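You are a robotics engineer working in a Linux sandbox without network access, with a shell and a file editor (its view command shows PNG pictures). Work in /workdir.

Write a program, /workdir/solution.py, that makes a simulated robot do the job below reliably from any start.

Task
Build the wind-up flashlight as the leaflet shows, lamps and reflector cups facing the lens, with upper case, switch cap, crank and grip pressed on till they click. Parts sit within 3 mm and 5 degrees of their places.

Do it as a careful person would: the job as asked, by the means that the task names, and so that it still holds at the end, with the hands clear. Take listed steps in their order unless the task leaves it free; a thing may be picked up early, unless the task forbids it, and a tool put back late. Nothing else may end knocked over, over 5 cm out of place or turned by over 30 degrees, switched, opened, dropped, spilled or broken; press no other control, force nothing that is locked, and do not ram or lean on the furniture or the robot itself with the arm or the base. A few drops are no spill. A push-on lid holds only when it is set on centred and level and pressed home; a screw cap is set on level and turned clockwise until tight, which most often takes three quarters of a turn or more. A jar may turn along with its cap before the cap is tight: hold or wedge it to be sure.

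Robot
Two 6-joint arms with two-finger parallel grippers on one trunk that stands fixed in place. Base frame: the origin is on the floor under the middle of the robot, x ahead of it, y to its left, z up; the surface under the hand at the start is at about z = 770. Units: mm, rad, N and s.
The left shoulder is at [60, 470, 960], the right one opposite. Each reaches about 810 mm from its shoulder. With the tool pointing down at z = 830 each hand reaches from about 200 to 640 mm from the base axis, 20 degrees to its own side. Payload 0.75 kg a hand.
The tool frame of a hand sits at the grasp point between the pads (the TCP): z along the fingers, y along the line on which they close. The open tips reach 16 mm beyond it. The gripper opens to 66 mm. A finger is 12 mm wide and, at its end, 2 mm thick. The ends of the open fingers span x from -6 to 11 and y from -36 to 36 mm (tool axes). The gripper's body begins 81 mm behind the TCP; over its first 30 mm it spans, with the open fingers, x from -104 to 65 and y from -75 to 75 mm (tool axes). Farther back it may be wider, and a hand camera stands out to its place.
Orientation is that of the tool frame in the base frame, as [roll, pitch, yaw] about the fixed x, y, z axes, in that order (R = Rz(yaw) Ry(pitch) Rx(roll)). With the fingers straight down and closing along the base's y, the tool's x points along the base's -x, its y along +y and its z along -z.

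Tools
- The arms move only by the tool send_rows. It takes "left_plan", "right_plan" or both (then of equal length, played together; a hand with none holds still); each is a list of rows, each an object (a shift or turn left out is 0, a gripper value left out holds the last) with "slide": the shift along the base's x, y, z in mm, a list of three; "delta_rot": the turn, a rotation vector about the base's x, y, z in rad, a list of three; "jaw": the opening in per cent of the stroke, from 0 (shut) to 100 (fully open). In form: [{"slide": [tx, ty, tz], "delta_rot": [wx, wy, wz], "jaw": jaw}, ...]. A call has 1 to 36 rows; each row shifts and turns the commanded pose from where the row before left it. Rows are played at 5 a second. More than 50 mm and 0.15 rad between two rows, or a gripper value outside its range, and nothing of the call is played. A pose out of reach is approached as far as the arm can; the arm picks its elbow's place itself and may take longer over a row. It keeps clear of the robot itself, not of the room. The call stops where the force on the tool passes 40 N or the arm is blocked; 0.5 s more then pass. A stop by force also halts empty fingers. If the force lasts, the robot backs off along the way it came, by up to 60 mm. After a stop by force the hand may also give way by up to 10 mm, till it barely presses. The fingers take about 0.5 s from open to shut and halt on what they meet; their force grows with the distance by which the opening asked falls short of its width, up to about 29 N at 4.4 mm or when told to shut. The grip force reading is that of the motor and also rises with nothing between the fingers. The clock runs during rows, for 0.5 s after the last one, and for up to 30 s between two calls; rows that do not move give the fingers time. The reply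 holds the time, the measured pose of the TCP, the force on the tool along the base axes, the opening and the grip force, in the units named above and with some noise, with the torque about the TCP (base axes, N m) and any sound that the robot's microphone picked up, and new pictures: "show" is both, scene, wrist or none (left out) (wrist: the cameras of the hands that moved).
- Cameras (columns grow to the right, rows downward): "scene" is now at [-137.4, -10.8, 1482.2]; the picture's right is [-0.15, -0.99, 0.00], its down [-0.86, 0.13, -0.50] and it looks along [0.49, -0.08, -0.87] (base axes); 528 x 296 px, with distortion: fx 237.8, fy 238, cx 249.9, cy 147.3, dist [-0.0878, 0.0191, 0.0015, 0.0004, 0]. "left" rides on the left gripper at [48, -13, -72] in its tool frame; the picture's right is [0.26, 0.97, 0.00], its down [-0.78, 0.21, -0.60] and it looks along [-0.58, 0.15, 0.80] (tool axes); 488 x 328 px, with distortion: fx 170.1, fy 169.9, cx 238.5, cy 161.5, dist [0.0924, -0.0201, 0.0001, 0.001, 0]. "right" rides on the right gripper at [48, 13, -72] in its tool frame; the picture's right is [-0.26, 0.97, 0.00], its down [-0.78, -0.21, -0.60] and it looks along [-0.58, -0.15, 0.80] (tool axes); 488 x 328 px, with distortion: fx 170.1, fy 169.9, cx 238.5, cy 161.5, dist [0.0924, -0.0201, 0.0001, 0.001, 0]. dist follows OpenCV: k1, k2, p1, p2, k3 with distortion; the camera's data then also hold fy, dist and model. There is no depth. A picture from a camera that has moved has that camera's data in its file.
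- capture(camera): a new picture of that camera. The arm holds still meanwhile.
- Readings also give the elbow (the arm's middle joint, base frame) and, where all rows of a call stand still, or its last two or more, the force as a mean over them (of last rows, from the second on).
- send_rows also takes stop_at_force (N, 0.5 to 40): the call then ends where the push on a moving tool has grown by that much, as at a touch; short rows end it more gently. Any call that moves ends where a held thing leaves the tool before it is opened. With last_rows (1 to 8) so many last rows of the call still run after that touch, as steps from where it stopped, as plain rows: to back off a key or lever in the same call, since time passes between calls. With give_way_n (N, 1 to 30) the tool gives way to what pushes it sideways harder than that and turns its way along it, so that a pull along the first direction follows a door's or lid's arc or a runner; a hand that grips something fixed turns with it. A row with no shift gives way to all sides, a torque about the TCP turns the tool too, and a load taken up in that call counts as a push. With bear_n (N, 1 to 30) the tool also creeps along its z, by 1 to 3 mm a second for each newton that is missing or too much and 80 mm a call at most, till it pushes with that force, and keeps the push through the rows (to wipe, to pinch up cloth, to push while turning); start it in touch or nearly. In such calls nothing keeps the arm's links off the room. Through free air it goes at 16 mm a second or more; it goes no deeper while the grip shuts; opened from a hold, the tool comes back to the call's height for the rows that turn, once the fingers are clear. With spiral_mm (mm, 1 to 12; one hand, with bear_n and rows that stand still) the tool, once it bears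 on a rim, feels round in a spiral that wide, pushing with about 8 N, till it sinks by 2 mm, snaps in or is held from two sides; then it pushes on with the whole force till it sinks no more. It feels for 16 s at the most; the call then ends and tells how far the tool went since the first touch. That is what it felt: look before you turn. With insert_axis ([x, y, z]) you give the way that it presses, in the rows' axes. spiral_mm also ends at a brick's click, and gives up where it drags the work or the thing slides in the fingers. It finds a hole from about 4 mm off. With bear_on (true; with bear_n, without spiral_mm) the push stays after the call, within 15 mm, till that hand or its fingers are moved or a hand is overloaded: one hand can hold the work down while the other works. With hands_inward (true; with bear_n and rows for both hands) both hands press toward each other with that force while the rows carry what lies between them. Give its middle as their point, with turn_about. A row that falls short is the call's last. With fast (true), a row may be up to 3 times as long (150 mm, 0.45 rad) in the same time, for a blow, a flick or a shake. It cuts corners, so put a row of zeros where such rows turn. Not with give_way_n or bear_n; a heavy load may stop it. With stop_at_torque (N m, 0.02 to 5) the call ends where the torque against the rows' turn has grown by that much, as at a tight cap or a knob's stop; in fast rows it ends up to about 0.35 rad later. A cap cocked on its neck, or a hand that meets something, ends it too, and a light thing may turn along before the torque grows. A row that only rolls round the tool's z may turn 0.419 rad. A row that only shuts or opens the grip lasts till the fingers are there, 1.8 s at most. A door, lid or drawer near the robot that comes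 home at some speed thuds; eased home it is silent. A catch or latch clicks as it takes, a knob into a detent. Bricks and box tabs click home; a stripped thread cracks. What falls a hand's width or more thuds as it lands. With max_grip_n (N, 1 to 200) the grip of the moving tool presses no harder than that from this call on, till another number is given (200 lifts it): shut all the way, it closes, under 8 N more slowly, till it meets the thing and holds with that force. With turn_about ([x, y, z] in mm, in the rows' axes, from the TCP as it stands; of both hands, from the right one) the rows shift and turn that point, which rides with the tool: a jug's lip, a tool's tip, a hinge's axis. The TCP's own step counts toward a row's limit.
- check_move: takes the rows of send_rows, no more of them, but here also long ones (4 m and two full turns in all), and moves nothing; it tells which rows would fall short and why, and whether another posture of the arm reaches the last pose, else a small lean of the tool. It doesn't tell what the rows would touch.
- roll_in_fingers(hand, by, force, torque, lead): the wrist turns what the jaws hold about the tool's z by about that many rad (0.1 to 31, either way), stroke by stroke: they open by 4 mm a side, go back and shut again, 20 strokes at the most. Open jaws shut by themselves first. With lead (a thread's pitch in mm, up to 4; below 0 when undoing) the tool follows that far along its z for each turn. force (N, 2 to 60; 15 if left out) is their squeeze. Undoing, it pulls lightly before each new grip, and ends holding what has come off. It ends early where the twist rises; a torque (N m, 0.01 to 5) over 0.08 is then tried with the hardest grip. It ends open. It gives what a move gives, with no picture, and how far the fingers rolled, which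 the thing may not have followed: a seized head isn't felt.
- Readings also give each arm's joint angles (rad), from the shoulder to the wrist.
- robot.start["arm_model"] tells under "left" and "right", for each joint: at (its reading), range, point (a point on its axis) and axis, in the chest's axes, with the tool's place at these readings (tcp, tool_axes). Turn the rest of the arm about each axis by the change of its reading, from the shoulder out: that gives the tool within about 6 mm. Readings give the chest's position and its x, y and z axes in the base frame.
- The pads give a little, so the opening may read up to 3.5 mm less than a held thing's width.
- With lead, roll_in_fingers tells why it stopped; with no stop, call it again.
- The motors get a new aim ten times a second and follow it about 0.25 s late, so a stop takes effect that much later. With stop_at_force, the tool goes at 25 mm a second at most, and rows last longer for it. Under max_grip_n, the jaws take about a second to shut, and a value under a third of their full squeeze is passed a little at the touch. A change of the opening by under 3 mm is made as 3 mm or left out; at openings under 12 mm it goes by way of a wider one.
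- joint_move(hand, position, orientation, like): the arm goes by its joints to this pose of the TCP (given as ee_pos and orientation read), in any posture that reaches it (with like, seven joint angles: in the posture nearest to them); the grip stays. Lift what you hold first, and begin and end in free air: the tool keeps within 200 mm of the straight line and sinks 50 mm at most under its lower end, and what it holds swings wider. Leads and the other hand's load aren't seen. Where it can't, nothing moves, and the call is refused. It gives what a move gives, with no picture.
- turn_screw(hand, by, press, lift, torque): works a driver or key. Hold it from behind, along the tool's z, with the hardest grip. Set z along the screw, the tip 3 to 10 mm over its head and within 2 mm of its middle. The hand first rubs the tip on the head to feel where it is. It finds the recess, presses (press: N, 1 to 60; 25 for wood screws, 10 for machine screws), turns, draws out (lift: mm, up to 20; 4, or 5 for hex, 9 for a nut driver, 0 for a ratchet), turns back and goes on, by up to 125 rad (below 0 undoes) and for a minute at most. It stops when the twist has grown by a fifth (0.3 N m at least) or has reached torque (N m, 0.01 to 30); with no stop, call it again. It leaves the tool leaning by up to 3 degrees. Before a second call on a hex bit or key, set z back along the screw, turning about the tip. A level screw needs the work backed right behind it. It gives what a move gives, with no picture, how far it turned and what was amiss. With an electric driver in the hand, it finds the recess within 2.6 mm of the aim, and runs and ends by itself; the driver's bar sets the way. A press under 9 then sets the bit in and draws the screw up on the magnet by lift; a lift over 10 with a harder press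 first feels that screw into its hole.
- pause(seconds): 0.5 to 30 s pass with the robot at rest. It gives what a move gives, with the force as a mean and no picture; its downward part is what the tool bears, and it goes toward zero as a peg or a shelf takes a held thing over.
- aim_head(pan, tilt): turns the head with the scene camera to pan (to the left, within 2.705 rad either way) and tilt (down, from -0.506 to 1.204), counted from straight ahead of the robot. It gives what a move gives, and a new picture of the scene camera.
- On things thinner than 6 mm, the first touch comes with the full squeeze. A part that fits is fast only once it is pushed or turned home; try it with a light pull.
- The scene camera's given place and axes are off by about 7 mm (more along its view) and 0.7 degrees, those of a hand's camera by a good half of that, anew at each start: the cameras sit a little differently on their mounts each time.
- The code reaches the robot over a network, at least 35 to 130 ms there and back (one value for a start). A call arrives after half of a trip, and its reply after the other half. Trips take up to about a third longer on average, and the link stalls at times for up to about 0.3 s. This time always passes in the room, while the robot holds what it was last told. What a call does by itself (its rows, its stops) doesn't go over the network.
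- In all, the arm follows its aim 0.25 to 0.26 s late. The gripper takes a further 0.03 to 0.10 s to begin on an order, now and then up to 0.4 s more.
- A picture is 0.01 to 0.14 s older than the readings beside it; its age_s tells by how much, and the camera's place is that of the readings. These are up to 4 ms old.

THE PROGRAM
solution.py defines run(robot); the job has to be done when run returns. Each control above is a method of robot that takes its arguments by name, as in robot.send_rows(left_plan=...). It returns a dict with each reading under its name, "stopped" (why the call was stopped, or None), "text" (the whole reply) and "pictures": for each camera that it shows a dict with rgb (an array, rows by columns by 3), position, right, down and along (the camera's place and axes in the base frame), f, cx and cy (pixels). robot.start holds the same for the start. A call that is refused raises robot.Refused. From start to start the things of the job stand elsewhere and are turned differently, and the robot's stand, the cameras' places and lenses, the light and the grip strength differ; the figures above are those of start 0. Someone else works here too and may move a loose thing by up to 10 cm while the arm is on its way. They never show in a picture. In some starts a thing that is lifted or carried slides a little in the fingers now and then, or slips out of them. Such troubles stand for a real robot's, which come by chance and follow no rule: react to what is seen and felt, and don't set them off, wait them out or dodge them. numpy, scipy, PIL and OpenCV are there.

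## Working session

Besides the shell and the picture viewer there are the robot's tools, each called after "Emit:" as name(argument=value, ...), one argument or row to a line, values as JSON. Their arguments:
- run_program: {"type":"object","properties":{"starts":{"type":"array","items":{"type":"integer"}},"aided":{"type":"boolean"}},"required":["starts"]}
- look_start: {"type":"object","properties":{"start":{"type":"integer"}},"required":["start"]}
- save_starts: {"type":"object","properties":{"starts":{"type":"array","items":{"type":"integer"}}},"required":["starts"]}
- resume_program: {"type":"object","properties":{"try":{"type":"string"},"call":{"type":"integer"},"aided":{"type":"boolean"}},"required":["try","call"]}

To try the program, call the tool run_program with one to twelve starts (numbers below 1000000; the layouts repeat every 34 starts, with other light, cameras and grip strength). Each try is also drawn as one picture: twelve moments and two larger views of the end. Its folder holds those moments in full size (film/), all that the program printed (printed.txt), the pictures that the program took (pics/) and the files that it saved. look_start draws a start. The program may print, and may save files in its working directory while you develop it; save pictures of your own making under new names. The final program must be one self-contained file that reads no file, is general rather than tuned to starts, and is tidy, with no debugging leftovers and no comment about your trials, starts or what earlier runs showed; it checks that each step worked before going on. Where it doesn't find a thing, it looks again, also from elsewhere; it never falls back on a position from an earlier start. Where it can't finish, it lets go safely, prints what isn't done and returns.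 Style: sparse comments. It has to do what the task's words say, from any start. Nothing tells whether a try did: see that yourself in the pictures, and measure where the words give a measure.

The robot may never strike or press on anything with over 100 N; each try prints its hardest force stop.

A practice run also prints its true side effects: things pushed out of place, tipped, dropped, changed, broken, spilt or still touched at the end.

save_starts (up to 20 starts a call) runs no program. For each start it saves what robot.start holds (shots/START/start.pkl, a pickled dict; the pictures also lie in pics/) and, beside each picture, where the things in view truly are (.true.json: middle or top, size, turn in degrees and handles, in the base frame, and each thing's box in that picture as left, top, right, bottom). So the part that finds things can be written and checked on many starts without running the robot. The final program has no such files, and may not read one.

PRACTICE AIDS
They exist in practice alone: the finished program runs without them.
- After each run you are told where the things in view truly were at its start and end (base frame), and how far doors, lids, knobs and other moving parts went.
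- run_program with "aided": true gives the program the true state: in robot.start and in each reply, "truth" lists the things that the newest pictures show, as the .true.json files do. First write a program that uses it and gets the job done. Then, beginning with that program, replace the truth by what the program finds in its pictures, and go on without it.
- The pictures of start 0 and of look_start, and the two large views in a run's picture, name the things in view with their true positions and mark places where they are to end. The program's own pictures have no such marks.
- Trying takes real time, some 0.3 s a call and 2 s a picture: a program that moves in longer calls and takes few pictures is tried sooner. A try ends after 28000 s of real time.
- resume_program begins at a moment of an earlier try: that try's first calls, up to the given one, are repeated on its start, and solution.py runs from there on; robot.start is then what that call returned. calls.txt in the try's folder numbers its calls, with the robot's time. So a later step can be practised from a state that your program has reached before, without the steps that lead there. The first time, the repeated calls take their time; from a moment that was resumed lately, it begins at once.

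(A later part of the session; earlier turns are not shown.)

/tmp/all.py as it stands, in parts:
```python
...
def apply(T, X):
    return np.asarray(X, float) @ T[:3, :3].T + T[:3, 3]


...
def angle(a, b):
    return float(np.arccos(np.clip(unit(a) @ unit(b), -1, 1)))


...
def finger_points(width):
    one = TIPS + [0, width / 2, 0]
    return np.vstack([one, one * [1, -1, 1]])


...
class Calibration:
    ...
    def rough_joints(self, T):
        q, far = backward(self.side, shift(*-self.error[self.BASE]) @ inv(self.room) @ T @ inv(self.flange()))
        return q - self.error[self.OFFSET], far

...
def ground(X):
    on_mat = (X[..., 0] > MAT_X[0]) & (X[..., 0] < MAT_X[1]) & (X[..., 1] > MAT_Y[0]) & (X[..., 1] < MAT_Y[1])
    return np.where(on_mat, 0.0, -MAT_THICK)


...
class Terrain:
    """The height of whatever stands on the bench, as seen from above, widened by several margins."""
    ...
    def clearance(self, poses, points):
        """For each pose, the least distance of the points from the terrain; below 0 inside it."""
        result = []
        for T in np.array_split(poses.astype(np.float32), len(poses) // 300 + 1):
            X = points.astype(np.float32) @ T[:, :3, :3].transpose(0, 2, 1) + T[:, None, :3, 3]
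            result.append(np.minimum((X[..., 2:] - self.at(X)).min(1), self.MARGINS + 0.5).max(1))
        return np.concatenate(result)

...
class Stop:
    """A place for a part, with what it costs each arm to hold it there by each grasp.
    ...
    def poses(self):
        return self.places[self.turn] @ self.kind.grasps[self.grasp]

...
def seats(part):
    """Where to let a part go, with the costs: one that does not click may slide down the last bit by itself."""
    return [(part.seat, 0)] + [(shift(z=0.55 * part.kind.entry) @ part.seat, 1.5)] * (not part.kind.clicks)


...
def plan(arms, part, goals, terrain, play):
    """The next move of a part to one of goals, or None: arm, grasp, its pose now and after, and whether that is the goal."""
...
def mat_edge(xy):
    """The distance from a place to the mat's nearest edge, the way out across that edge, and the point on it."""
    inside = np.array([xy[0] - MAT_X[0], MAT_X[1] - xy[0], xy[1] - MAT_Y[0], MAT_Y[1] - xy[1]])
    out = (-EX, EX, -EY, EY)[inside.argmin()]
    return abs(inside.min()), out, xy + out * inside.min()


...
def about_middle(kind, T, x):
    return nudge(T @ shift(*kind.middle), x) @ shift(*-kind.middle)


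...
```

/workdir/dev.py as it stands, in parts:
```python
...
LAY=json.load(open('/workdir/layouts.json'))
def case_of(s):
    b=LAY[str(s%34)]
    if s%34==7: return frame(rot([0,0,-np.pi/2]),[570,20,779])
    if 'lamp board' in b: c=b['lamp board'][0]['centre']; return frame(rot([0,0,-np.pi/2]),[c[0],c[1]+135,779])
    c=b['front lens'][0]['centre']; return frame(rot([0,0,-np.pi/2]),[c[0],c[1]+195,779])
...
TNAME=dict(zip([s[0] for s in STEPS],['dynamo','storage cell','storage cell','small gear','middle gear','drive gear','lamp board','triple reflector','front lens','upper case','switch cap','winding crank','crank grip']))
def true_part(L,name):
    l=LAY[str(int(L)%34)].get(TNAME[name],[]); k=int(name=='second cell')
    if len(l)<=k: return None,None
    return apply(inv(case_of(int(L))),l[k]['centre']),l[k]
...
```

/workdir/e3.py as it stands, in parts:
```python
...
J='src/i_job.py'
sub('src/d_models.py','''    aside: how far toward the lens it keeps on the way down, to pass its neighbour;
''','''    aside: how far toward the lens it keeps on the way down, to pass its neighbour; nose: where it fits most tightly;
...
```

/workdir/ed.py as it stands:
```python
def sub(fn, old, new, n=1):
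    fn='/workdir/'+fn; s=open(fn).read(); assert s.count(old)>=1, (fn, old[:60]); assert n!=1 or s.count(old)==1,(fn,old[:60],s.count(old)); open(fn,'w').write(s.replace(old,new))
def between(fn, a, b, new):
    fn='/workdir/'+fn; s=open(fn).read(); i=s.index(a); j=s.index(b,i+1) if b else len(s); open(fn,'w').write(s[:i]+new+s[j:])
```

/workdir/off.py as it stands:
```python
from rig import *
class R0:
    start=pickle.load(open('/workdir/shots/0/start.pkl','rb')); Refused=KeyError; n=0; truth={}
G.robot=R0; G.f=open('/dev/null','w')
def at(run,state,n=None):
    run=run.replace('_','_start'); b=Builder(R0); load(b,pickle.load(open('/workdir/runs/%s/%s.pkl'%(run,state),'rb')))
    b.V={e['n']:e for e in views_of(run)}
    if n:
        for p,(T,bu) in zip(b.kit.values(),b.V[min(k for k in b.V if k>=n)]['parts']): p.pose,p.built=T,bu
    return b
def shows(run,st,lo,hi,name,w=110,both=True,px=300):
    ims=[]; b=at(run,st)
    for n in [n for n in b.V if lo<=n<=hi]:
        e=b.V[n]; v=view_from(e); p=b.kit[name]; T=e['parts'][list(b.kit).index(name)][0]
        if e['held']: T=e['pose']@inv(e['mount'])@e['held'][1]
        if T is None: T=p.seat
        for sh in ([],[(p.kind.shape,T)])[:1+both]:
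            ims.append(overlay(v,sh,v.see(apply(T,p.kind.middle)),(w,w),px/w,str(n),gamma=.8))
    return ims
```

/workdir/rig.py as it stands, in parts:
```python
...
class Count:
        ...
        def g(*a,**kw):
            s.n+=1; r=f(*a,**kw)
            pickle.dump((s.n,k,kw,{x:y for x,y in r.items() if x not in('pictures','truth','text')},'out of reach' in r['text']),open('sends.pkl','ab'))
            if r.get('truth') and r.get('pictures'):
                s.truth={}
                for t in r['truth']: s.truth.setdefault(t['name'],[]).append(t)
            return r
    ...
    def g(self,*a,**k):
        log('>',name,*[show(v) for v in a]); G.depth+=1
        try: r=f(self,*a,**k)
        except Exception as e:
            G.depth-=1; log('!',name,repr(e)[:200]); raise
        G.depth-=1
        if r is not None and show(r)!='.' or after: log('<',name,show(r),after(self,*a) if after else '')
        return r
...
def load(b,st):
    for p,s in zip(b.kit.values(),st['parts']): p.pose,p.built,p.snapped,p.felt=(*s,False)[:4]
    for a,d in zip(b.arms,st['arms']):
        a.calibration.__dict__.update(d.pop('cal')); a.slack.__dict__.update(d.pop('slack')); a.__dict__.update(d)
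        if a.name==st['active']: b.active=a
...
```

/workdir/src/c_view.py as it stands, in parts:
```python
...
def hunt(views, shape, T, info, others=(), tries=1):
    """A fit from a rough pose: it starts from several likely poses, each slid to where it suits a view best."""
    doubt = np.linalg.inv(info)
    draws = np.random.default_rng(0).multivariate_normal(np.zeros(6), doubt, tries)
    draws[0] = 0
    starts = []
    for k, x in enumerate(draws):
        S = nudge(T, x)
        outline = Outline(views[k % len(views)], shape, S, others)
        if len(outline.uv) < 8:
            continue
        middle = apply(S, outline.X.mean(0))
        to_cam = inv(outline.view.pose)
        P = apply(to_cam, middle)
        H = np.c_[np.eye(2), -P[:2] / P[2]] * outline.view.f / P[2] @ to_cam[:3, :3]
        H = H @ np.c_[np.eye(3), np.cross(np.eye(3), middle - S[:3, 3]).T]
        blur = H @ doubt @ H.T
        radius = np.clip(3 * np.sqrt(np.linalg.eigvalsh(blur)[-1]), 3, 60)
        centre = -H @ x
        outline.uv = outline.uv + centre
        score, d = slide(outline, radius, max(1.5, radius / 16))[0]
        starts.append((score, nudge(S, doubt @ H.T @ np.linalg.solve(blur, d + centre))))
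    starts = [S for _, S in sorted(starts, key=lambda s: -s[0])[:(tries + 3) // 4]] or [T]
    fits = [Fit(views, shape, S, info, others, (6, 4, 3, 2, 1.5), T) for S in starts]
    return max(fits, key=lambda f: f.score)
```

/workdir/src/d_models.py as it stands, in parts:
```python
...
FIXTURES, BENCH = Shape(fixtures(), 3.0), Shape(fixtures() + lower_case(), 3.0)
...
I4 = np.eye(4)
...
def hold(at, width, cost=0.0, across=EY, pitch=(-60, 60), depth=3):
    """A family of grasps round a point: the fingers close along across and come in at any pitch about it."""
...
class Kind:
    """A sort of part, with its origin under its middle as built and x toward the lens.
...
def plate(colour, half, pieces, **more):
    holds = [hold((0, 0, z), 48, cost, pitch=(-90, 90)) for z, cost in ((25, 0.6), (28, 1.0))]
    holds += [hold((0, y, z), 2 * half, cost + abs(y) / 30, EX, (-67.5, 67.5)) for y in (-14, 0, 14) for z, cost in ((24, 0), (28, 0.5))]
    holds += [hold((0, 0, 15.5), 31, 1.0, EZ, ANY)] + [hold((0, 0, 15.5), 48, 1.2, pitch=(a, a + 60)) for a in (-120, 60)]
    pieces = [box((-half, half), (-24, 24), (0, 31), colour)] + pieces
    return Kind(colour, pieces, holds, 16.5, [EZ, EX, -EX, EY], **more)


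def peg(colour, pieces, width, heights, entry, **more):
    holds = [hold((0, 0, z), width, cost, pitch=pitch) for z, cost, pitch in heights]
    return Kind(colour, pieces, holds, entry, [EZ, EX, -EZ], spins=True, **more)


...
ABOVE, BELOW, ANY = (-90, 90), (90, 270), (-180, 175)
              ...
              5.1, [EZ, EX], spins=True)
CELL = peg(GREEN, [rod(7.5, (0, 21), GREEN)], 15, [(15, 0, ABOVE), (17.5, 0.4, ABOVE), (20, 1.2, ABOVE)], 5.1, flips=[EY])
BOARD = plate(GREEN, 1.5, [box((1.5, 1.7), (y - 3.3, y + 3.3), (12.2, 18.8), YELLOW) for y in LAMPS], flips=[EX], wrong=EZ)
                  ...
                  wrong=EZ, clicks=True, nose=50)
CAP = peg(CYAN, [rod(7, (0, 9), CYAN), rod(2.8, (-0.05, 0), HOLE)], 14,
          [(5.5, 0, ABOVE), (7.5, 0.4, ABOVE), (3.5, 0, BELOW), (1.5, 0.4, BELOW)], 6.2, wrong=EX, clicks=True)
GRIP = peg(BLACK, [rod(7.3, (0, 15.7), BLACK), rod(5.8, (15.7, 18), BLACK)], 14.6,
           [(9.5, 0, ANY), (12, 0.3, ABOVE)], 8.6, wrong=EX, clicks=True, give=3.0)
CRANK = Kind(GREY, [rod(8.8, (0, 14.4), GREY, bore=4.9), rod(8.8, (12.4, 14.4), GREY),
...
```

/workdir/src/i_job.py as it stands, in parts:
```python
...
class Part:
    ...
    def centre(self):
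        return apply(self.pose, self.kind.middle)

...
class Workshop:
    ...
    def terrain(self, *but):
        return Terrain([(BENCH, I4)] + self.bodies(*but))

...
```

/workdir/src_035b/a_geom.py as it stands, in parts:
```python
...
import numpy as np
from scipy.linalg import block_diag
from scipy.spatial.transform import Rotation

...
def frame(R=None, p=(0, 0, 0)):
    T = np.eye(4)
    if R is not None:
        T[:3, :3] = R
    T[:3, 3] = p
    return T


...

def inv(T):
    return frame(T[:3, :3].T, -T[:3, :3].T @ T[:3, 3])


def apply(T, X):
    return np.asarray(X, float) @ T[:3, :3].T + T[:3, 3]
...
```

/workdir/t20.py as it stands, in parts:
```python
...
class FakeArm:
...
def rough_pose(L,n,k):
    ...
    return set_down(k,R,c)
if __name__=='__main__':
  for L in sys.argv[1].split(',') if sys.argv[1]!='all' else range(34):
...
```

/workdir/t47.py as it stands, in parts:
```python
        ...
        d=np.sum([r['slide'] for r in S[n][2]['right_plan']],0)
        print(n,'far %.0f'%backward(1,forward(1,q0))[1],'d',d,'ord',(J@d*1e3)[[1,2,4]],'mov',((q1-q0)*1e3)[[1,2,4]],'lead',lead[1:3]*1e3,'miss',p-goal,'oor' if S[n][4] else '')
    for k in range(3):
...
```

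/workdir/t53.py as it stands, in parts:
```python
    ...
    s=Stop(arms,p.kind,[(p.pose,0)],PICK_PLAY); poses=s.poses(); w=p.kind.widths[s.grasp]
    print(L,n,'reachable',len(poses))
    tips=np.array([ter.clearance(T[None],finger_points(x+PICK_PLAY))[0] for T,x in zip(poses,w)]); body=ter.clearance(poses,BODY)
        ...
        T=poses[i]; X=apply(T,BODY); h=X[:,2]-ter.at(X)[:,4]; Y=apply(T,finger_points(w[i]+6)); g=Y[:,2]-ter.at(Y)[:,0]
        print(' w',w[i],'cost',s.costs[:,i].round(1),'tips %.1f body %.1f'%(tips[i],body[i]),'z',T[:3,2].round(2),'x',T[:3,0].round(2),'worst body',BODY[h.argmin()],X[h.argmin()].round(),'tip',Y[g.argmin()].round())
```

```bash
cd /workdir; python lv.py 039_77 1128 1900 0 | cut -c1-150 | grep -v "take_stock\|LOOSEN" | head -50; python - <<'E'
import pickle,numpy as np,glob
for d in sorted(glob.glob('runs/039_start*')):
    o=[]
    for k in (6,9,10,11,12,13):
        try: st=pickle.load(open(d+'/s%d.pkl'%k,'rb'))
        except Exception: continue
        o.append('%.0e'%max(np.abs(p[0][:3,:3]@p[0][:3,:3].T-np.eye(3)).max() for p in st['parts'] if p[0] is not None))
    print(d[-2:],*o)
E
```

```text
1128 < inspect False grip@None TRUE 60.0,5.0,64.0 t2
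1136 < inspect False grip@None TRUE 60.0,5.0,64.0 t2
1143 < inspect False grip@None TRUE 60.0,5.0,64.0 t2
1151 < inspect False grip@None
1151 > survey
1198 < inspect False grip@None TRUE 26.0,82.0,-2.0 t90
1205 < inspect False grip@None TRUE 26.0,82.0,-2.0 t90
1212 < inspect False grip@None TRUE 26.0,82.0,-2.0 t90
1220 < inspect False grip@None TRUE 26.0,82.0,-2.0 t90
1220 > survey
1261 < inspect True grip@26.2,81.7,-1.6 t90 TRUE 26.0,82.0,-2.0 t90
1261 > grasp left grip@26.2,81.7,-1.6 t90 T(-12.7,0.0,14.9 l75) 14.60 3.50
1282 > put_down left T(-213.2,-115.5,7.3 l90)
1312 < inspect True grip@-222.0,-112.2,7.9 t90 TRUE -222.0,-112.0,7.0 t90
1312 > grasp left grip@-222.0,-112.2,7.9 t90 T(-8.9,0.0,21.5 l45) 14.60 6.00
1329 l travel stopped in row 4 (left hand): the force on the tool passed its limit at 42 N (the readings are from after the stop); the commanded pose 
1329 ! carry Trouble('stopped in row 4 (left hand): the force on the tool passed its limit at 42 N (the readings are from after the stop); the command
1329 ! insert Trouble('stopped in row 4 (left hand): the force on the tool passed its limit at 42 N (the readings are from after the stop); the comman
1329 ! move Trouble('stopped in row 4 (left hand): the force on the tool passed its limit at 42 N (the readings are from after the stop); the commande
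1329 PRINT grip: stopped in row 4 (left hand): the force on the tool passed its limit at 42 N (the readings are from after the stop); the commanded po
1360 < inspect True grip@-214.0,-16.8,8.4 t180 TRUE -214.0,-16.0,9.0 t0
1360 > grasp left grip@-214.0,-16.8,8.4 t180 T(-10.0,0.0,1.2 l53) 14.60 6.00
1379 > put_down left T(-174.2,-76.5,7.3 l90)
1401 < inspect True grip@-181.2,-71.9,8.0 t90 TRUE -181.0,-72.0,7.0 t90
1401 > grasp left grip@-181.2,-71.9,8.0 t90 T(-9.5,0.0,20.9 l45) 14.60 6.00
1418 l travel stopped in row 12 (left hand): the force on the tool passed its limit at 45 N (the readings are from after the stop); the commanded pose
1418 ! carry Trouble('stopped in row 12 (left hand): the force on the tool passed its limit at 45 N (the readings are from after the stop); the comman
1418 ! insert Trouble('stopped in row 12 (left hand): the force on the tool passed its limit at 45 N (the readings are from after the stop); the comma
1418 ! move Trouble('stopped in row 12 (left hand): the force on the tool passed its limit at 45 N (the readings are from after the stop); the command
1418 PRINT grip: stopped in row 12 (left hand): the force on the tool passed its limit at 45 N (the readings are from after the stop); the commanded p
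1451 < inspect True grip@-222.8,-113.4,8.0 t180 TRUE -222.0,-111.0,9.0 t0
1451 > grasp left grip@-222.8,-113.4,8.0 t180 T(-9.5,0.0,0.6 l45) 14.60 6.00
1468 > put_down left T(-174.2,-76.5,7.3 l90)
1490 < inspect True grip@-180.2,-72.2,8.0 t90 TRUE -179.0,-70.0,7.0 t90
1490 > grasp left grip@-180.2,-72.2,8.0 t90 T(9.5,0.0,20.9 l45) 14.60 6.00
1510 l travel stopped in row 12 (left hand): the force on the tool passed its limit at 48 N (the readings are from after the stop); the commanded pose
1510 ! carry Trouble('stopped in row 12 (left hand): the force on the tool passed its limit at 48 N (the readings are from after the stop); the comman
1510 ! insert Trouble('stopped in row 12 (left hand): the force on the tool passed its limit at 48 N (the readings are from after the stop); the comma
1510 ! move Trouble('stopped in row 12 (left hand): the force on the tool passed its limit at 48 N (the readings are from after the stop); the command
1510 PRINT grip: stopped in row 12 (left hand): the force on the tool passed its limit at 48 N (the readings are from after the stop); the commanded p
1536 < inspect True grip@-221.4,-111.4,9.8 t0 TRUE -220.0,-108.0,9.0 t0
1536 > grasp left grip@-221.4,-111.4,9.8 t0 T(-3.8,0.0,21.9 l15) 14.60 6.00
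1554 l travel stopped in row 31 (left hand): the force on the tool passed its limit at 48 N (the readings are from after the stop); the commanded pose
1554 ! carry Trouble('stopped in row 31 (left hand): the force on the tool passed its limit at 48 N (the readings are from after the stop); the comman
1554 ! insert Trouble('stopped in row 31 (left hand): the force on the tool passed its limit at 48 N (the readings are from after the stop); the comma
1554 ! move Trouble('stopped in row 31 (left hand): the force on the tool passed its limit at 48 N (the readings are from after the stop); the command
1554 PRINT grip: stopped in row 31 (left hand): the force on the tool passed its limit at 48 N (the readings are from after the stop); the commanded p
1579 < inspect True grip@53.1,-110.6,8.8 t0 TRUE 54.0,-109.0,9.0 t0
1579 > grasp left grip@53.1,-110.6,8.8 t0 T(-2.9,0.0,22.2 l15) 14.60 6.00
1596 l travel stopped in row 11 (left hand): the force on the tool passed its limit at 48 N (the readings are from after the stop); the commanded pose
70 1e-10 2e-05 2e-04 2e-03 1e-02 1e-01
71 7e-11 2e-05 2e-04 2e-03 1e-02 4e-02
75 3e-11 6e-06 1e-04 1e-03 8e-03 6e-02
76 7e-11 1e-05 1e-04 1e-03 9e-03 7e-02
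77 1e-10 4e-05 4e-04 4e-03 3e-02
82 4e-11 8e-06 8e-05 8e-04 5e-03 8e-02
83 3e-11
87 6e-11 1e-05 1e-04 1e-03 9e-03 7e-02
89 6e-11 3e-05 3e-04 3e-03 2e-02
97 1e-10 3e-05 3e-04 3e-03 2e-02 2e-01
```

```bash
cd /workdir; cat > e6.py <<'E'
from ed import *
sub('src/a_geom.py','''def inv(T):
    return frame(T[:3, :3].T, -T[:3, :3].T @ T[:3, 3])


''','')
sub('src/a_geom.py','from scipy.linalg import block_diag\n','from numpy.linalg import inv\nfrom scipy.linalg import block_diag\n')
E
python e6.py; sed -i 's/np\.linalg\.inv(/inv(/g' src/*.py; grep -n "inv(" src/*.py | grep -c .; grep -h "right_way_round" -A0 runs/03[59]_start*/log.txt | awk '{print $4,$5}' | sort | uniq -c; for d in runs/03[59]_start*; do grep -E "right_way_round first|right_way_round grip|< inspect True grip" $d/log.txt | sed -E 's/^ *([0-9]+) +~ right_way_round grip sup ([0-9.]+).* (t[0-9]+) margin (.*)/\1:\3 m\4/; s/.*< inspect True.*TRUE \S+ (t[0-9]+) (y\S+).*/[\1];/' | tr '\n' ' ' | sed "s/^/${d: -2} /"; echo; done
```

```text
45
    162  
     75 grip sup
     20 lamp board
     30 reflector sup
     20 switch cap
     18 upper case
34 823:t90 m1.32 [t90]; 


46 846:t90 m1.17 [t90]; 
49 1056:t90 m1.12 1063:t87 m1.11 [t90]; 1078:t86 m1.04 1085:t88 m1.15 [t90]; 1100:t90 m1.07 1107:t91 m1.11 [t90]; 1122:t88 m1.04 1129:t89 m1.24 [t90]; 1166:t88 m1.13 1173:t88 m1.25 [t90]; 1188:t85 m1.07 1195:t88 m1.14 [t90]; 1210:t88 m1.06 1217:t89 m1.16 [t90]; 1232:t88 m1.15 1239:t90 m1.22 [t90]; 

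58 775:t90 m1.20 [t90]; 

64 784:t90 m1.27 [t90]; 
66 982:t96 m1.00 988:t84 m1.09 [t90]; 
70 891:t90 m1.22 [t90]; 927:t90 m1.19 [t90]; 
71 960:t90 m1.18 [t90]; 
75 896:t91 m1.21 [t90]; 
76 1025:t90 m1.14 1032:t90 m1.14 [t90]; 
77 941:t90 m1.15 [t90]; 984:t90 m1.07 991:t90 m1.19 [t90]; 1261:t90 m1.19 [t90]; 1305:t90 m1.11 1312:t90 m1.31 [t90]; 1354:t180 m1.06 1360:t180 m1.20 [t0]; 1401:t90 m1.38 [t90]; 1443:t0 m1.12 1451:t180 m1.03 [t0]; 1490:t90 m1.37 [t90]; 1536:t0 m1.16 [t0]; 1579:t0 m1.20 [t0]; 1620:t0 m1.57 [t0]; 1662:t90 m1.16 [t90]; 1702:t0 m1.55 [t0]; 1743:t0 m1.26 [t0]; 1791:t90 m1.26 [t90]; 1845:t0 m1.54 [t0]; 
82 941:t90 m1.16 [t90]; 967:t90 m1.10 974:t90 m1.16 [t89]; 1000:t90 m1.08 1007:t90 m1.17 [t90]; 1034:t90 m1.15 1041:t90 m1.23 [t90]; 1070:t89 m1.30 [t90]; 1097:t90 m1.20 [t90]; 1122:t90 m1.11 1128:t90 m1.19 [t90]; 1152:t90 m1.00 1159:t90 m1.18 [t90]; 1186:t90 m1.23 [t90]; 1212:t90 m1.12 1219:t88 m1.21 [t90]; 1246:t88 m1.19 [t90]; 1273:t88 m1.04 1280:t88 m1.15 [t90]; 1306:t90 m1.13 1313:t90 m1.17 [t90]; 1357:t90 m1.25 [t90]; 

87 839:t90 m1.19 [t90]; 882:t90 m1.23 [t90]; 
89 918:t90 m1.21 [t90]; 
97 831:t90 m1.19 [t90]; 868:t90 m1.21 [t90]; 
```

```bash
cd /workdir; grep "BUILD grip" runs/039_start{82,89}/log.txt | cut -c1-60; python lv.py 039_82 962 1075 1 | cut -c1-210 | head -40
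```

```text
runs/039_start82/log.txt: 934 ==== BUILD grip robot time 175
runs/039_start89/log.txt: 911 ==== BUILD grip robot time 166
967 ~ locate grip sup 0.24/0.18 n195 at 289.6,-6.8,-1.4 t90
967 ~ inspect grip sup 0.22/0.18 n191 at 289.7,-7.4,-0.9 t90.2  TRUE 290.0,-8.0,-2.0 t89
967 ~ right_way_round grip sup 0.25/0.18 n195 at 289.5,-7.0,-1.0 t90 margin 1.10
974 ~ right_way_round grip sup 0.25/0.18 n389 at 289.2,-6.8,-1.2 t90 margin 1.16
974 < inspect True grip@289.2,-6.8,-1.2 t90 TRUE 290.0,-8.0,-2.0 t89
974 > grasp right grip@289.2,-6.8,-1.2 t90 T(13.0,0.0,9.1 l90) 14.60 3.50
977 ~ grasp grip sup 0.26/0.18 n68 at 289.1,-6.8,-1.2 t90.1  TRUE 290.0,-8.0,-2.0 t89
979 ~ grasp grip sup 0.28/0.18 n69 at 289.0,-6.6,-1.2 t90.1  TRUE 290.0,-8.0,-2.0 t89
982 r lower 288.5,-7.2,4.9 z 4.9|2 1.7|2 0.7|2 -0.6|2 -1.2|9 > 287.2,-4.7 w18.2
986 ! grasp Trouble('the fingers are blocked')
986 ! move Trouble('the fingers are blocked')
986 PRINT grip: the fingers are blocked
987 r ease 287.3,-4.9,-1.1 z -1.1|4 > 287.3,-4.9 w18.5
1000 ~ locate grip sup 0.24/0.18 n164 at 287.8,-2.2,-1.4 t90
1000 ~ inspect grip sup 0.16/0.18 n198 at 288.9,-2.9,-1.2 t89.8  TRUE 288.0,-3.0,-2.0 t90
1000 ~ right_way_round grip sup 0.24/0.18 n178 at 287.9,-2.1,-1.2 t90 margin 1.08
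1007 ~ right_way_round grip sup 0.22/0.18 n382 at 287.7,-2.3,-1.2 t90 margin 1.17
1007 < inspect True grip@287.7,-2.3,-1.2 t90 TRUE 288.0,-3.0,-2.0 t90
1007 > grasp right grip@287.7,-2.3,-1.2 t90 T(-13.0,0.0,9.1 l90) 14.60 3.50
1010 ~ grasp grip sup 0.21/0.18 n68 at 287.8,-2.4,-1.2 t90.0  TRUE 288.0,-3.0,-2.0 t90
1012 ~ grasp grip sup 0.24/0.18 n69 at 287.8,-2.5,-1.2 t90.0  TRUE 288.0,-3.0,-2.0 t90
1016 r lower 286.7,-3.3,6.1 z 6.1|2 3.4|1 1.1|2 -1.2|3 -1.3|6 > 286.9,-2.5 w18.5
1020 ! grasp Trouble('the fingers are blocked')
1020 ! move Trouble('the fingers are blocked')
1020 PRINT grip: the fingers are blocked
1021 r ease 286.7,-2.1,-1.4 z -1.4|3 > 286.7,-2.1 w18.5
1034 ~ locate grip sup 0.24/0.18 n167 at 287.6,-2.0,-1.5 t90
1034 ~ inspect grip sup 0.25/0.18 n167 at 287.7,-2.1,-1.1 t89.9  TRUE 288.0,-3.0,-2.0 t90
1034 ~ right_way_round grip sup 0.24/0.18 n167 at 287.5,-2.1,-1.5 t90 margin 1.15
1041 ~ right_way_round grip sup 0.23/0.18 n365 at 287.5,-2.0,-1.5 t90 margin 1.23
1041 < inspect True grip@287.5,-2.0,-1.5 t90 TRUE 288.0,-3.0,-2.0 t90
1041 > grasp right grip@287.5,-2.0,-1.5 t90 T(-13.0,0.0,11.6 l90) 14.60 3.50
1044 ~ grasp grip sup 0.20/0.18 n61 at 287.6,-2.2,-1.5 t89.8  TRUE 288.0,-3.0,-2.0 t90
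1046 ~ grasp grip sup 0.11/0.18 n68 at 287.6,-2.2,-1.5 t89.8  TRUE 288.0,-3.0,-2.0 t90
1049 r lower 286.0,-4.0,6.8 z 6.8|2 3.9|-0 2.2|2 -1.1|1 -1.5|5 -1.8|8 > 286.3,-4.6 w18.5
1054 ! grasp Trouble('the fingers are blocked')
1054 ! move Trouble('the fingers are blocked')
1054 PRINT grip: the fingers are blocked
1055 r ease 286.3,-4.6,-1.8 z -1.8|6 -1.8|5 -1.6|2 > 286.2,-4.8 w18.5
1070 ~ locate grip sup 0.27/0.18 n169 at 287.7,-3.3,-1.5 t90
```

```bash
cd /workdir; grep "BUILD lens" runs/039_start83/log.txt | cut -c1-60; python lv.py 039_83 452 520 1 | cut -c1-200 | head -40; echo; grep -m1 "< inspect True second" runs/039_start75/log.txt; grep "< inspect True second\|> grasp.*second" runs/039_start75/log.txt | tail -3;  grep "< inspect True switch\|> grasp.*switch" runs/039_start71/log.txt | tail -4
```

```text
 449 ==== BUILD lens robot time 876 real 1006 cpu 90 MB 341
456 ~ locate lens sup 0.58/0.33 n298 at 195.0,-0.2,16.2 t0
456 ~ inspect lens sup 0.58/0.33 n298 at 195.0,-0.2,16.2 t0.1  TRUE 195.0,0.0,15.0 t0
456 < inspect True lens@195.0,-0.2,16.2 t0 TRUE 195.0,0.0,15.0 t0
456 > grasp right lens@195.0,-0.2,16.2 t0 T(-8.3,0.0,38.0 l38) 48.00 6.00
458 ~ grasp lens sup 0.30/0.33 n81 at 195.4,-0.0,16.2 t0.1  TRUE 195.0,0.0,15.0 t0
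460 ~ grasp lens sup 0.32/0.33 n87 at 195.4,0.0,16.2 t0.2  TRUE 195.0,0.0,15.0 t0
462 r lower 193.3,0.9,32.3 z 32.3|1 29.9|1 29.1|2 26.1|1 > 193.7,0.1 w53.8
466 r grip 193.8,0.1,25.9 z 25.9|2 > 193.8,0.1 w46.7
471 ~ in_hand lens sup 0.14/0.33 n117 at 73.5,0.2,58.2 t0.6  TRUE 73.0,0.0,58.0 t1
471 ~ in_hand lens sup 0.29/0.33 n127 at 65.4,0.3,56.4 t29.2  TRUE 73.0,0.0,58.0 t1
471 ! carry Trouble('the lens has slid in the fingers')
471 ! insert Trouble('the lens has slid in the fingers')
471 ! move Trouble('the lens has slid in the fingers')
471 PRINT lens: the lens has slid in the fingers
472 r grip 72.0,0.1,67.4 z 67.4|1 > 72.0,0.1 w46.7
478 r lower 74.7,-133.4,33.8 z 33.8|2 31.7|2 28.4|1 25.8|1 > 74.9,-132.7 w46.7
482 r grip 74.5,-132.7,26.2 z 26.2|1 > 74.5,-132.7 w54.7
493 ~ locate lens sup 0.63/0.33 n426 at 72.1,-133.0,1.9 t91
493 ~ inspect lens sup 0.10/0.33 n310 at 65.5,-132.6,14.1 t29.3  TRUE 72.0,-133.0,1.0 t90
493 < inspect True lens@72.1,-133.0,1.9 t91 TRUE 72.0,-133.0,1.0 t90
493 > make_room lens@72.1,-133.0,1.9 t91
500 ~ locate switch cap sup 0.57/0.15 n145 at 90.0,-84.4,4.1 t0
500 ~ inspect switch cap sup 0.55/0.15 n110 at 90.0,-84.4,3.7 t0.1
500 ~ right_way_round switch cap sup 0.57/0.15 n145 at 90.0,-84.4,4.2 t0 margin 13.38
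500 < inspect True switch cap@90.0,-84.4,4.2 t0 TRUE 90.0,-84.0,4.0 t0
500 > grasp right switch cap@90.1,-84.4,4.2 t0 T(-2.9,0.0,20.2 l15) . 6.00
502 ~ grasp switch cap sup 0.61/0.15 n44 at 90.5,-84.6,4.1 t0.1
504 ~ grasp switch cap sup 0.47/0.15 n44 at 90.5,-84.7,4.1 t0.1
507 r lower 88.8,-84.8,8.6 z 8.6|1 6.0|0 3.9|2 > 90.7,-83.9 w20.1
513 r grip 89.7,-84.5,3.8 z 3.8|-1 > 89.7,-84.5 w12.7
516 > put_down right T(180.0,-65.0,0.1 l0)
518 ~ in_hand switch cap sup 0.17/0.15 n37 at 180.3,-65.6,23.8 t0.4
518 ~ in_hand switch cap sup 0.43/0.15 n35 at 179.4,-64.9,23.3 t1.0
520 ~ in_hand switch cap sup 0.30/0.15 n37 at 180.5,-65.0,15.0 t0.2
520 ~ in_hand switch cap sup 0.26/0.15 n34 at 180.6,-65.1,15.3 t1.8

 135  < inspect True second cell@7.0,61.1,1.1 t0 TRUE 7.0,61.0,1.0 t0 y65.0
 195  < inspect True second cell@7.1,61.2,0.9 t1 TRUE 7.0,61.0,1.0 t0 y65.0
 200  < inspect True second cell@7.2,60.9,1.4 t0 TRUE 7.0,61.0,1.0 t0 y65.0
 200  > grasp left second cell@7.2,60.9,1.4 t0 T(-8.9,0.0,29.5 l45) . 3.50
 784  < inspect True switch cap@62.1,63.8,-4.6 t0 TRUE 63.0,64.0,-5.0 t0 y33.0
 790  < inspect True switch cap@62.2,63.8,-4.8 t0 TRUE 63.0,64.0,-5.0 t0 y33.0
 796  < inspect True switch cap@62.1,63.8,-4.6 t0 TRUE 63.0,64.0,-5.0 t0 y33.0
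 796  > grasp right switch cap@62.2,63.8,-4.6 t0 T(-6.1,0.0,19.0 l30) . 3.50
```

```bash
cd /workdir; python lv.py 039_89 930 1010 1 | cut -c1-230 | head -50
```

```text
932 r grip 258.7,23.7,5.1 z 5.1|2 > 258.7,23.7 w13.8
937 ~ in_hand grip sup 0.28/0.18 n61 at 70.4,1.7,92.7 t1.2  TRUE 70.0,2.0,92.0 t2
937 ~ in_hand grip sup 0.34/0.18 n59 at 70.2,1.6,92.7 t3.2  TRUE 70.0,2.0,92.0 t2
937 ~ refit_host upper case sup 0.25/0.18 n118 at -1.2,0.8,32.8 t0.0
937 ~ refit_host crank sup 0.50/0.24 n84 at 42.1,1.4,52.9 t1.2
939 ~ in_hand grip sup 0.31/0.18 n55 at 71.7,2.1,82.2 t1.0  TRUE 71.0,2.0,82.0 t2
939 ~ in_hand grip sup 0.36/0.18 n56 at 71.5,2.0,82.0 t3.4  TRUE 71.0,2.0,82.0 t2
939 ~ refit_host upper case sup 0.25/0.18 n105 at -1.2,0.9,32.8 t0.0
939 ~ refit_host crank sup 0.47/0.24 n48 at 41.5,1.4,52.8 t1.2
939 > descend right -7.5,0.0,18.0 69.1,1.7,55.1 -0.05
946 r lower 70.2,3.4,72.0 z 72.0|4 71.1|4 70.8|6 > 72.2,4.2 w13.8
949 r feel_round 72.2,3.5,70.0 z 70.0|8 > 72.2,3.5 w13.8 the right tool went since the first touch: [-0.5, 0.4, -0.6]
949 < descend False
950 r ease 72.2,3.3,70.2 z 70.2|5 70.1|5 70.2|3 > 72.3,2.7 w13.8
956 ~ in_hand grip sup 0.34/0.18 n59 at 72.9,4.2,89.9 t1.6  TRUE 73.0,4.0,89.0 t1
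956 ~ in_hand grip sup 0.37/0.18 n61 at 72.7,4.0,90.0 t2.9  TRUE 73.0,4.0,89.0 t1
956 ~ refit_host upper case sup 0.23/0.18 n116 at -1.2,0.7,32.7 t0.0
956 ~ refit_host crank sup 0.41/0.24 n38 at 40.2,0.7,52.6 t1.6
958 ~ in_hand grip sup 0.31/0.18 n55 at 67.5,-1.5,82.2 t1.3  TRUE 67.0,-2.0,82.0 t1
958 ~ in_hand grip sup 0.37/0.18 n59 at 67.3,-1.7,82.1 t3.3  TRUE 67.0,-2.0,82.0 t1
958 ~ refit_host upper case sup 0.30/0.18 n95 at -1.2,0.7,32.8 t0.0
958 ~ refit_host crank sup 0.54/0.24 n11 at 37.8,0.8,52.3 t2.1
958 > descend right -7.9,0.0,18.2 62.9,0.9,54.5 -0.52
962 r lower 64.2,2.6,71.2 z 71.2|2 68.1|2 66.0|1 64.1|3 63.3|4 63.1|8 > 63.3,2.6 w13.8
967 < descend True
968 r push 63.1,2.6,63.1 z 63.1|7 62.3|18 62.8|7 61.9|22 62.1|23 60.9|28 60.7|29 59.3|33 59.3|28 68.0|1 > 60.3,7.2 w13.8
977 < push False
978 r grip 60.4,7.7,68.9 z 68.9|2 > 60.4,7.7 w17.7
988 ~ refit_host upper case sup 0.30/0.18 n760 at -1.3,0.1,32.9 t0.1
988 ~ refit_host crank sup 0.19/0.24 n33 at 33.4,-1.0,51.6 t3.5
988 ~ track grip sup 0.00/0.18 n0 at 63.1,0.8,63.5 t3.8  TRUE 57.0,18.0,47.0 t90
988 ~ track grip sup 0.00/0.18 n0 at 63.1,0.8,63.5 t3.8  TRUE 57.0,18.0,47.0 t90
988 ~ track grip sup 0.00/0.18 n4 at 63.0,0.8,63.5 t3.8  TRUE 57.0,18.0,47.0 t90
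988 < track False grip@63.1,0.8,63.5 t4 TRUE 57.0,18.0,47.0 t90 mis 6.6,-0.5,34.1
994 ~ refit_host upper case sup 0.33/0.18 n1689 at -1.3,-0.0,33.2 t0.1
994 ~ refit_host crank sup 0.15/0.24 n17 at 26.2,-1.8,50.3 t5.7
994 ~ track grip sup 0.00/0.18 n0 at 63.1,0.8,63.5 t3.8  TRUE 57.0,18.0,47.0 t90
994 ~ track grip sup 0.00/0.18 n0 at 63.1,0.8,63.5 t3.8  TRUE 57.0,18.0,47.0 t90
994 ~ track grip sup 0.00/0.18 n0 at 42.7,-8.2,52.9 t21.9  TRUE 57.0,18.0,47.0 t90
994 < track False grip@63.1,0.8,63.5 t4 TRUE 57.0,18.0,47.0 t90 mis 12.7,0.2,40.5
1000 ~ locate grip sup 0.00/0.18 n0 at 56.8,15.0,9.0 t180
1000 ~ inspect grip sup 0.00/0.18 n0 at 63.1,0.8,63.5 t3.8  TRUE 57.0,18.0,47.0 t90
1000 < inspect False grip@63.1,0.8,63.5 t4 TRUE 57.0,18.0,47.0 t90 mis 12.7,0.2,40.5
1000 ~ locate grip sup 0.00/0.18 n0 at -101.6,-40.5,7.3 t90
1000 ~ locate grip sup 0.49/0.18 n11 at 40.2,45.8,6.7 t95
1000 ~ locate grip sup 0.05/0.18 n36 at 155.4,-175.5,-1.8 t90
1000 ~ locate grip sup 0.07/0.18 n50 at 193.3,-174.8,5.6 t90
1000 > survey
```

```bash
cd /workdir; sed -n 13,60p dev.py | grep -n "def \|layouts" | cut -c1-160; grep -n "def true_part" -A8 dev.py | cut -c1-200; python - <<'E'
from dev import *
for L in range(34):
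    m=[s[0] for s in STEPS if true_part(str(L),s[0])[0] is None and s[0] not in('lens','lamp board')]
    if m: print(L,m,end='; ')
E
ls shots | wc -l; cat tab.py | head -20 | cut -c1-200
```

```text
14:def bundle(make,P,items,rounds=((4,1),(3,1),(2,1),(1.5,1),(1.5,1)),fixed=(),sig=3.0,step=1.5137,verbose=True,crease=0.5):
17:    def mk(P,kw): return Shape(make(type('o',(),P),**kw),step)
100:def true_part(L,name):
101-    l=LAY[str(int(L)%34)].get(TNAME[name],[]); k=int(name=='second cell')
102-    if len(l)<=k: return None,None
103-    return apply(inv(case_of(int(L))),l[k]['centre']),l[k]
104-def load_view(e):
105-    v=View(e['shot'][0],e['gains']); v.pose=e['pose']; v.bodies=[(Shape(fingers(e['shot'][2]),50),inv(e['mount']))]; v.score=e['score']; return v
7 ['second cell', 'switch cap']; 40
import json,glob,sys,collections
T=collections.defaultdict(list)
for s in sorted(int(x.split('/')[1]) for x in glob.glob('shots/*')):
    seen={}
    for c in ['scene','right','left']:
        for t in json.load(open(f'shots/{s}/pics/000_{c}.true.json'))['things']:
            seen[(t['name'],tuple(t.get('centre',t.get('top',[0]))))]=t
    for k,t in seen.items():
        T[t['name']].append((s,{a:b for a,b in t.items() if a not in('name','box')}))
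for n,l in T.items():
    if len(sys.argv)>1 and n not in sys.argv[1:]: continue
    print('==',n,len(l))
    if len(sys.argv)>1:
        for s,t in l: print(s,*t.values())
    else: print(l[0])
```

```bash
cd /workdir; grep -m1 "< inspect True switch" runs/039_start75/log.txt; python - <<'E'
from dev import *
import json
st=pickle.load(open('runs/039_start75/s10.pkl','rb')); B=case_of(7)
cap=apply(B,apply(st['parts'][11][0],CAP.middle)); print(cap,st['parts'][11][0][2,2], LAY['7'][TNAME['first cell']])
LAY['7'][TNAME['second cell']].append(dict(centre=list(apply(B,[7,61,1.5])),yaw=65,tilt=0))
LAY['7'][TNAME['switch cap']]=[dict(centre=list(cap),yaw=0,tilt=0 if st['parts'][11][0][2,2]>0 else 180)]
json.dump(LAY,open('layouts.json','w'))
E
cat > e7.py <<'E'
from ed import *
M='src/d_models.py'
sub(M,'''    pieces = [box((-half, half), (-24, 24), (0, 31), colour)] + pieces
''','''    for a in np.array([37.5, 45, 60, 90]) if half < 3 else []:
        holds += [hold((s * (4.85 * np.cos(a * DEG) - 0.9), 0, 24), 48, 1.5, pitch=(s * a, s * a), depth=0) for s in (-1, 1)]
    pieces = [box((-half, half), (-24, 24), (0, 31), colour)] + pieces
''')
sub(M,'''    holds = [hold((0, 0, z), width, cost, pitch=pitch) for z, cost, pitch in heights]
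    return Kind(colour, pieces, holds, entry''','''    holds = [hold((0, 0, z), width, cost, pitch=pitch) for z, cost, pitch in heights]
    holds.append(hold((0, 0, length / 2), length, 1.5, EZ, (0, 0)))
    return Kind(colour, pieces, holds, entry''')
sub(M,'def peg(colour, pieces, width, heights, entry, **more):','def peg(colour, pieces, width, length, heights, entry, **more):')
sub(M,'GREEN)], 15, [(15, 0, ABOVE)','GREEN)], 15, 21, [(15, 0, ABOVE)')
sub(M,'''HOLE)], 14,
          [(5.5, 0, ABOVE), (7.5, 0.4, ABOVE), (3.5, 0, BELOW), (1.5, 0.4, BELOW)], 6.2,''','''HOLE)], 14, 9,
          [(5.5, 0, ABOVE), (7.5, 0.4, ABOVE), (9, 1.5, ABOVE), (3.5, 0, BELOW), (1.5, 0.4, BELOW)], 6.2,''')
sub(M,'''BLACK)], 14.6,
           [(9.5, 0, ANY), (12, 0.3, ABOVE)], 8.6,''','''BLACK)], 14.6, 18,
           [(9.5, 0, ANY), (12, 0.3, ABOVE), (14.5, 1.5, ABOVE), (4, 1.5, BELOW)], 8.6,''')
E
python e7.py
cat > t56.py <<'E'
from t20 import *
rng=np.random.default_rng(0)
for L in map(int,sys.argv[1].split(',')) if ',' in sys.argv[1] else range(int(sys.argv[1]),34,2):
    B=case_of(L); K=kit(); P=list(K.values())[1:]; out=[]
    for p in P:
        if p.pose is None: p.pose=rough_pose(L,p.name,p.kind)
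    for p in P:
        T0=p.pose
        if mat_edge(p.centre)[0]<p.kind.radius+12 or ground(p.centre)<0:
            ter=Terrain([(BENCH,I4)]+[(o.kind.shape,o.pose) for o in P if o is not p]); r=''
            for k in range(5):
                arms=[FakeArm(-1,B),FakeArm(1,B)]
                for a in arms: a.calibration.error[:]+=rng.normal(size=21)*a.calibration.SIGMA*0.8*np.r_[np.ones(18),.3,.3,1]
                p.pose=about_middle(p.kind,T0,rng.normal(size=6)*[.8,.8,.3,0,0,.03])
                r+='.' if plan(arms,p,seats(p),ter,PICK_PLAY) else 't' if plan(arms,p,seats(p),ter,TIGHT_PLAY) else 'F'
                if r=='..': break
            if set(r)!={'.'}: out.append('%s %s t%.0f %s'%(p.name,apply(T0,p.kind.middle).round(),angle(T0[:3,2],EZ)/DEG,r))
        p.pose=p.seat
    if out: print(L,'; '.join(out),flush=True)
E
(python t56.py 0 > /tmp/p1.txt 2>&1 &) ; python t56.py 1 > /tmp/p2.txt 2>&1; sleep 45; cat /tmp/p1.txt /tmp/p2.txt; pgrep -f t56
```

```text
 690  < inspect True switch cap@105.5,-0.9,4.3 t0 TRUE 105.0,-1.0,4.0 t0 y41.0
[568.96 -85.26 783.17] 0.999997838005719 [{'name': 'storage cell', 'centre': [572.0, 334.0, 780.0], 'size': [15.0, 15.0, 21.0], 'yaw': 137.0, 'tilt': 0, 'foot_top_z': [770.0, 791.0], 'box': [259, 168, 266, 178]}]
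12 crank [152.  74.  -1.] t9 F.F..
3 switch cap [63. 64. -4.] t0 .t.tt
7 second cell [ 7. 61.  2.] t0 ttttt
```

```bash
cd /workdir; cat > t57.py <<'E'
from off import *
def why(arms,p,ter,play=3.5):
    s=Stop(arms,p.kind,[(p.pose,0)],play); poses=s.poses(); w=p.kind.widths[s.grasp]
    print(p.name,p.centre.round(1),'reachable',len(poses), 'plan',[plan(arms,p,seats(p),ter,x) is not None for x in (6,3.5)])
    tips=np.array([ter.clearance(T[None],finger_points(x+play))[0] for T,x in zip(poses,w)]); body=ter.clearance(poses,BODY)
    sc=np.minimum(tips,body-5.6)
    for i in np.argsort(-sc)[:8:2]:
        T=poses[i]; X=apply(T,BODY); h=X[:,2]-ter.at(X)[:,3]; F=finger_points(w[i]+play); Y=apply(T,F); g=Y[:,2]-ter.at(Y)[:,0]; k=s.costs[:,i].argmin()
        print('  w',w[i],'cost',s.costs[:,i].round(1),'far %.0f'%arms[k].calibration.rough_joints(T)[1],'tips %.1f body %.1f'%(tips[i],body[i]),'z',T[:3,2].round(2),'y',T[:3,1].round(2),'body',BODY[h.argmin()],X[h.argmin()].round(),'tip',F[g.argmin()].round(),Y[g.argmin()].round())
if __name__=='__main__':
  for run,st,n,name in ('039_75','s2',150,'second cell'),('039_71','s10',790,'switch cap'):
    b=at(run,st,n); p=b.kit[name]; why(b.arms,p,b.terrain(p))
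  import glob
  r=[d for d in glob.glob('runs/035_start46')][0][5:].replace('_start','_')
  b=at(r,'s11'); p=b.kit['crank']; why(b.arms,p,b.terrain(p))
E
python t57.py; grep "> grasp.*crank" runs/035_start46/log.txt | head -3
```

```text
second cell [ 7.1 61.1  1.2] reachable 122 plan [False, False]
  w 15 cost [7.6 inf] far 585 tips 0.6 body 3.5 z [ 0.51  0.51 -0.7 ] y [-0.71  0.71 -0.  ] body [ 42.5   0.  -70. ] [-56.  -2.  38.] tip [ 11. -23. -11.] [ 6. 27. 20.]
  w 15 cost [10.5  inf] far 589 tips 0.8 body 3.5 z [ 0.31  0.65 -0.7 ] y [-0.91  0.42 -0.01] body [ 40.  31. -70.] [-58.  -5.  40.] tip [ 11. -25. -14.] [18. 26. 22.]
  w 15 cost [10.5  inf] far 589 tips 0.8 body 3.5 z [ 0.31  0.65 -0.7 ] y [-0.91  0.42 -0.01] body [ 40.  31. -70.] [-58.  -5.  40.] tip [ 11. -25. -14.] [18. 26. 22.]
  w 15 cost [11.4  inf] far 589 tips -0.3 body 3.5 z [ 0.31  0.65 -0.7 ] y [-0.91  0.42 -0.01] body [ 40.  31. -70.] [-58.  -5.  37.] tip [ 11. -25. -14.] [18. 26. 19.]
switch cap [62.1 63.8 -4.6] reachable 604 plan [False, True]
  w 14 cost [inf 7.6] far 586 tips -0.2 body 7.9 z [-0.61  0.02 -0.79] y [0.02 1.   0.  ] body [ -6.7  62.  -70. ] [119. 124.  62.] tip [ -8. -15.   7.] [72. 49. -0.]
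  w 14 cost [ inf 10.1] far 591 tips -0.3 body 13.5 z [-0.49  0.1  -0.87] y [-0.19 -0.98 -0.  ] body [ 16.7 -62.  -70. ] [129. 114.  64.] tip [ 6. 13. 10.] [66. 49. -0.]
  w 14 cost [inf 6.9] far 586 tips -0.9 body 13.5 z [-0.49  0.1  -0.87] y [0.19 0.98 0.  ] body [ -6.7  62.  -70. ] [121. 115.  68.] tip [ -7. -13.  10.] [67. 49. -1.]
  w 14 cost [inf 2.9] far 574 tips -1.2 body 7.0 z [-0.6   0.12 -0.79] y [-0.19 -0.98 -0.  ] body [ 40. -62. -91.] [167. 106.  59.] tip [ 6. 13. 10.] [66. 49. -1.]
crank [152.   74.5  -0.5] reachable 21 plan [True, True]
  w 17.6 cost [inf 1.9] far 539 tips 1.5 body 9.1 z [-0.65  0.24 -0.72] y [0.29 0.96 0.05] body [-111.  -24.  -98.] [320.   7.   4.] tip [-11. -21.  -3.] [189.  49.   4.]
  w 17.6 cost [inf  2.] far 541 tips 0.5 body 13.5 z [-0.65  0.24 -0.72] y [-0.29 -0.96 -0.05] body [ 65.  30. -70.] [267.  16.  16.] tip [-17. -28. -19.] [193.  98.  38.]
  w 17.6 cost [inf 1.5] far 549 tips -3.8 body 13.5 z [-0.55  0.21 -0.81] y [-0.29 -0.96 -0.05] body [ 16.7 -62.  -70. ] [253. 114.  62.] tip [-14. -25. -11.] [185.  97.  31.]
  w 17.6 cost [inf 3.4] far 491 tips 1.5 body -1.8 z [-0.63  0.49 -0.61] y [-0.55 -0.83 -0.1 ] body [ 65.  30. -70.] [248.  -8.  -2.] tip [ 9. 21. -2.] [179.  48.   2.]
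 750  > grasp right crank@152.5,74.4,-0.1 t8 T(10.1,-3.3,16.6 l53) 17.60
 787  > grasp right crank@53.6,-110.4,8.2 t8 T(-5.1,1.7,20.8 l23) 17.60
```

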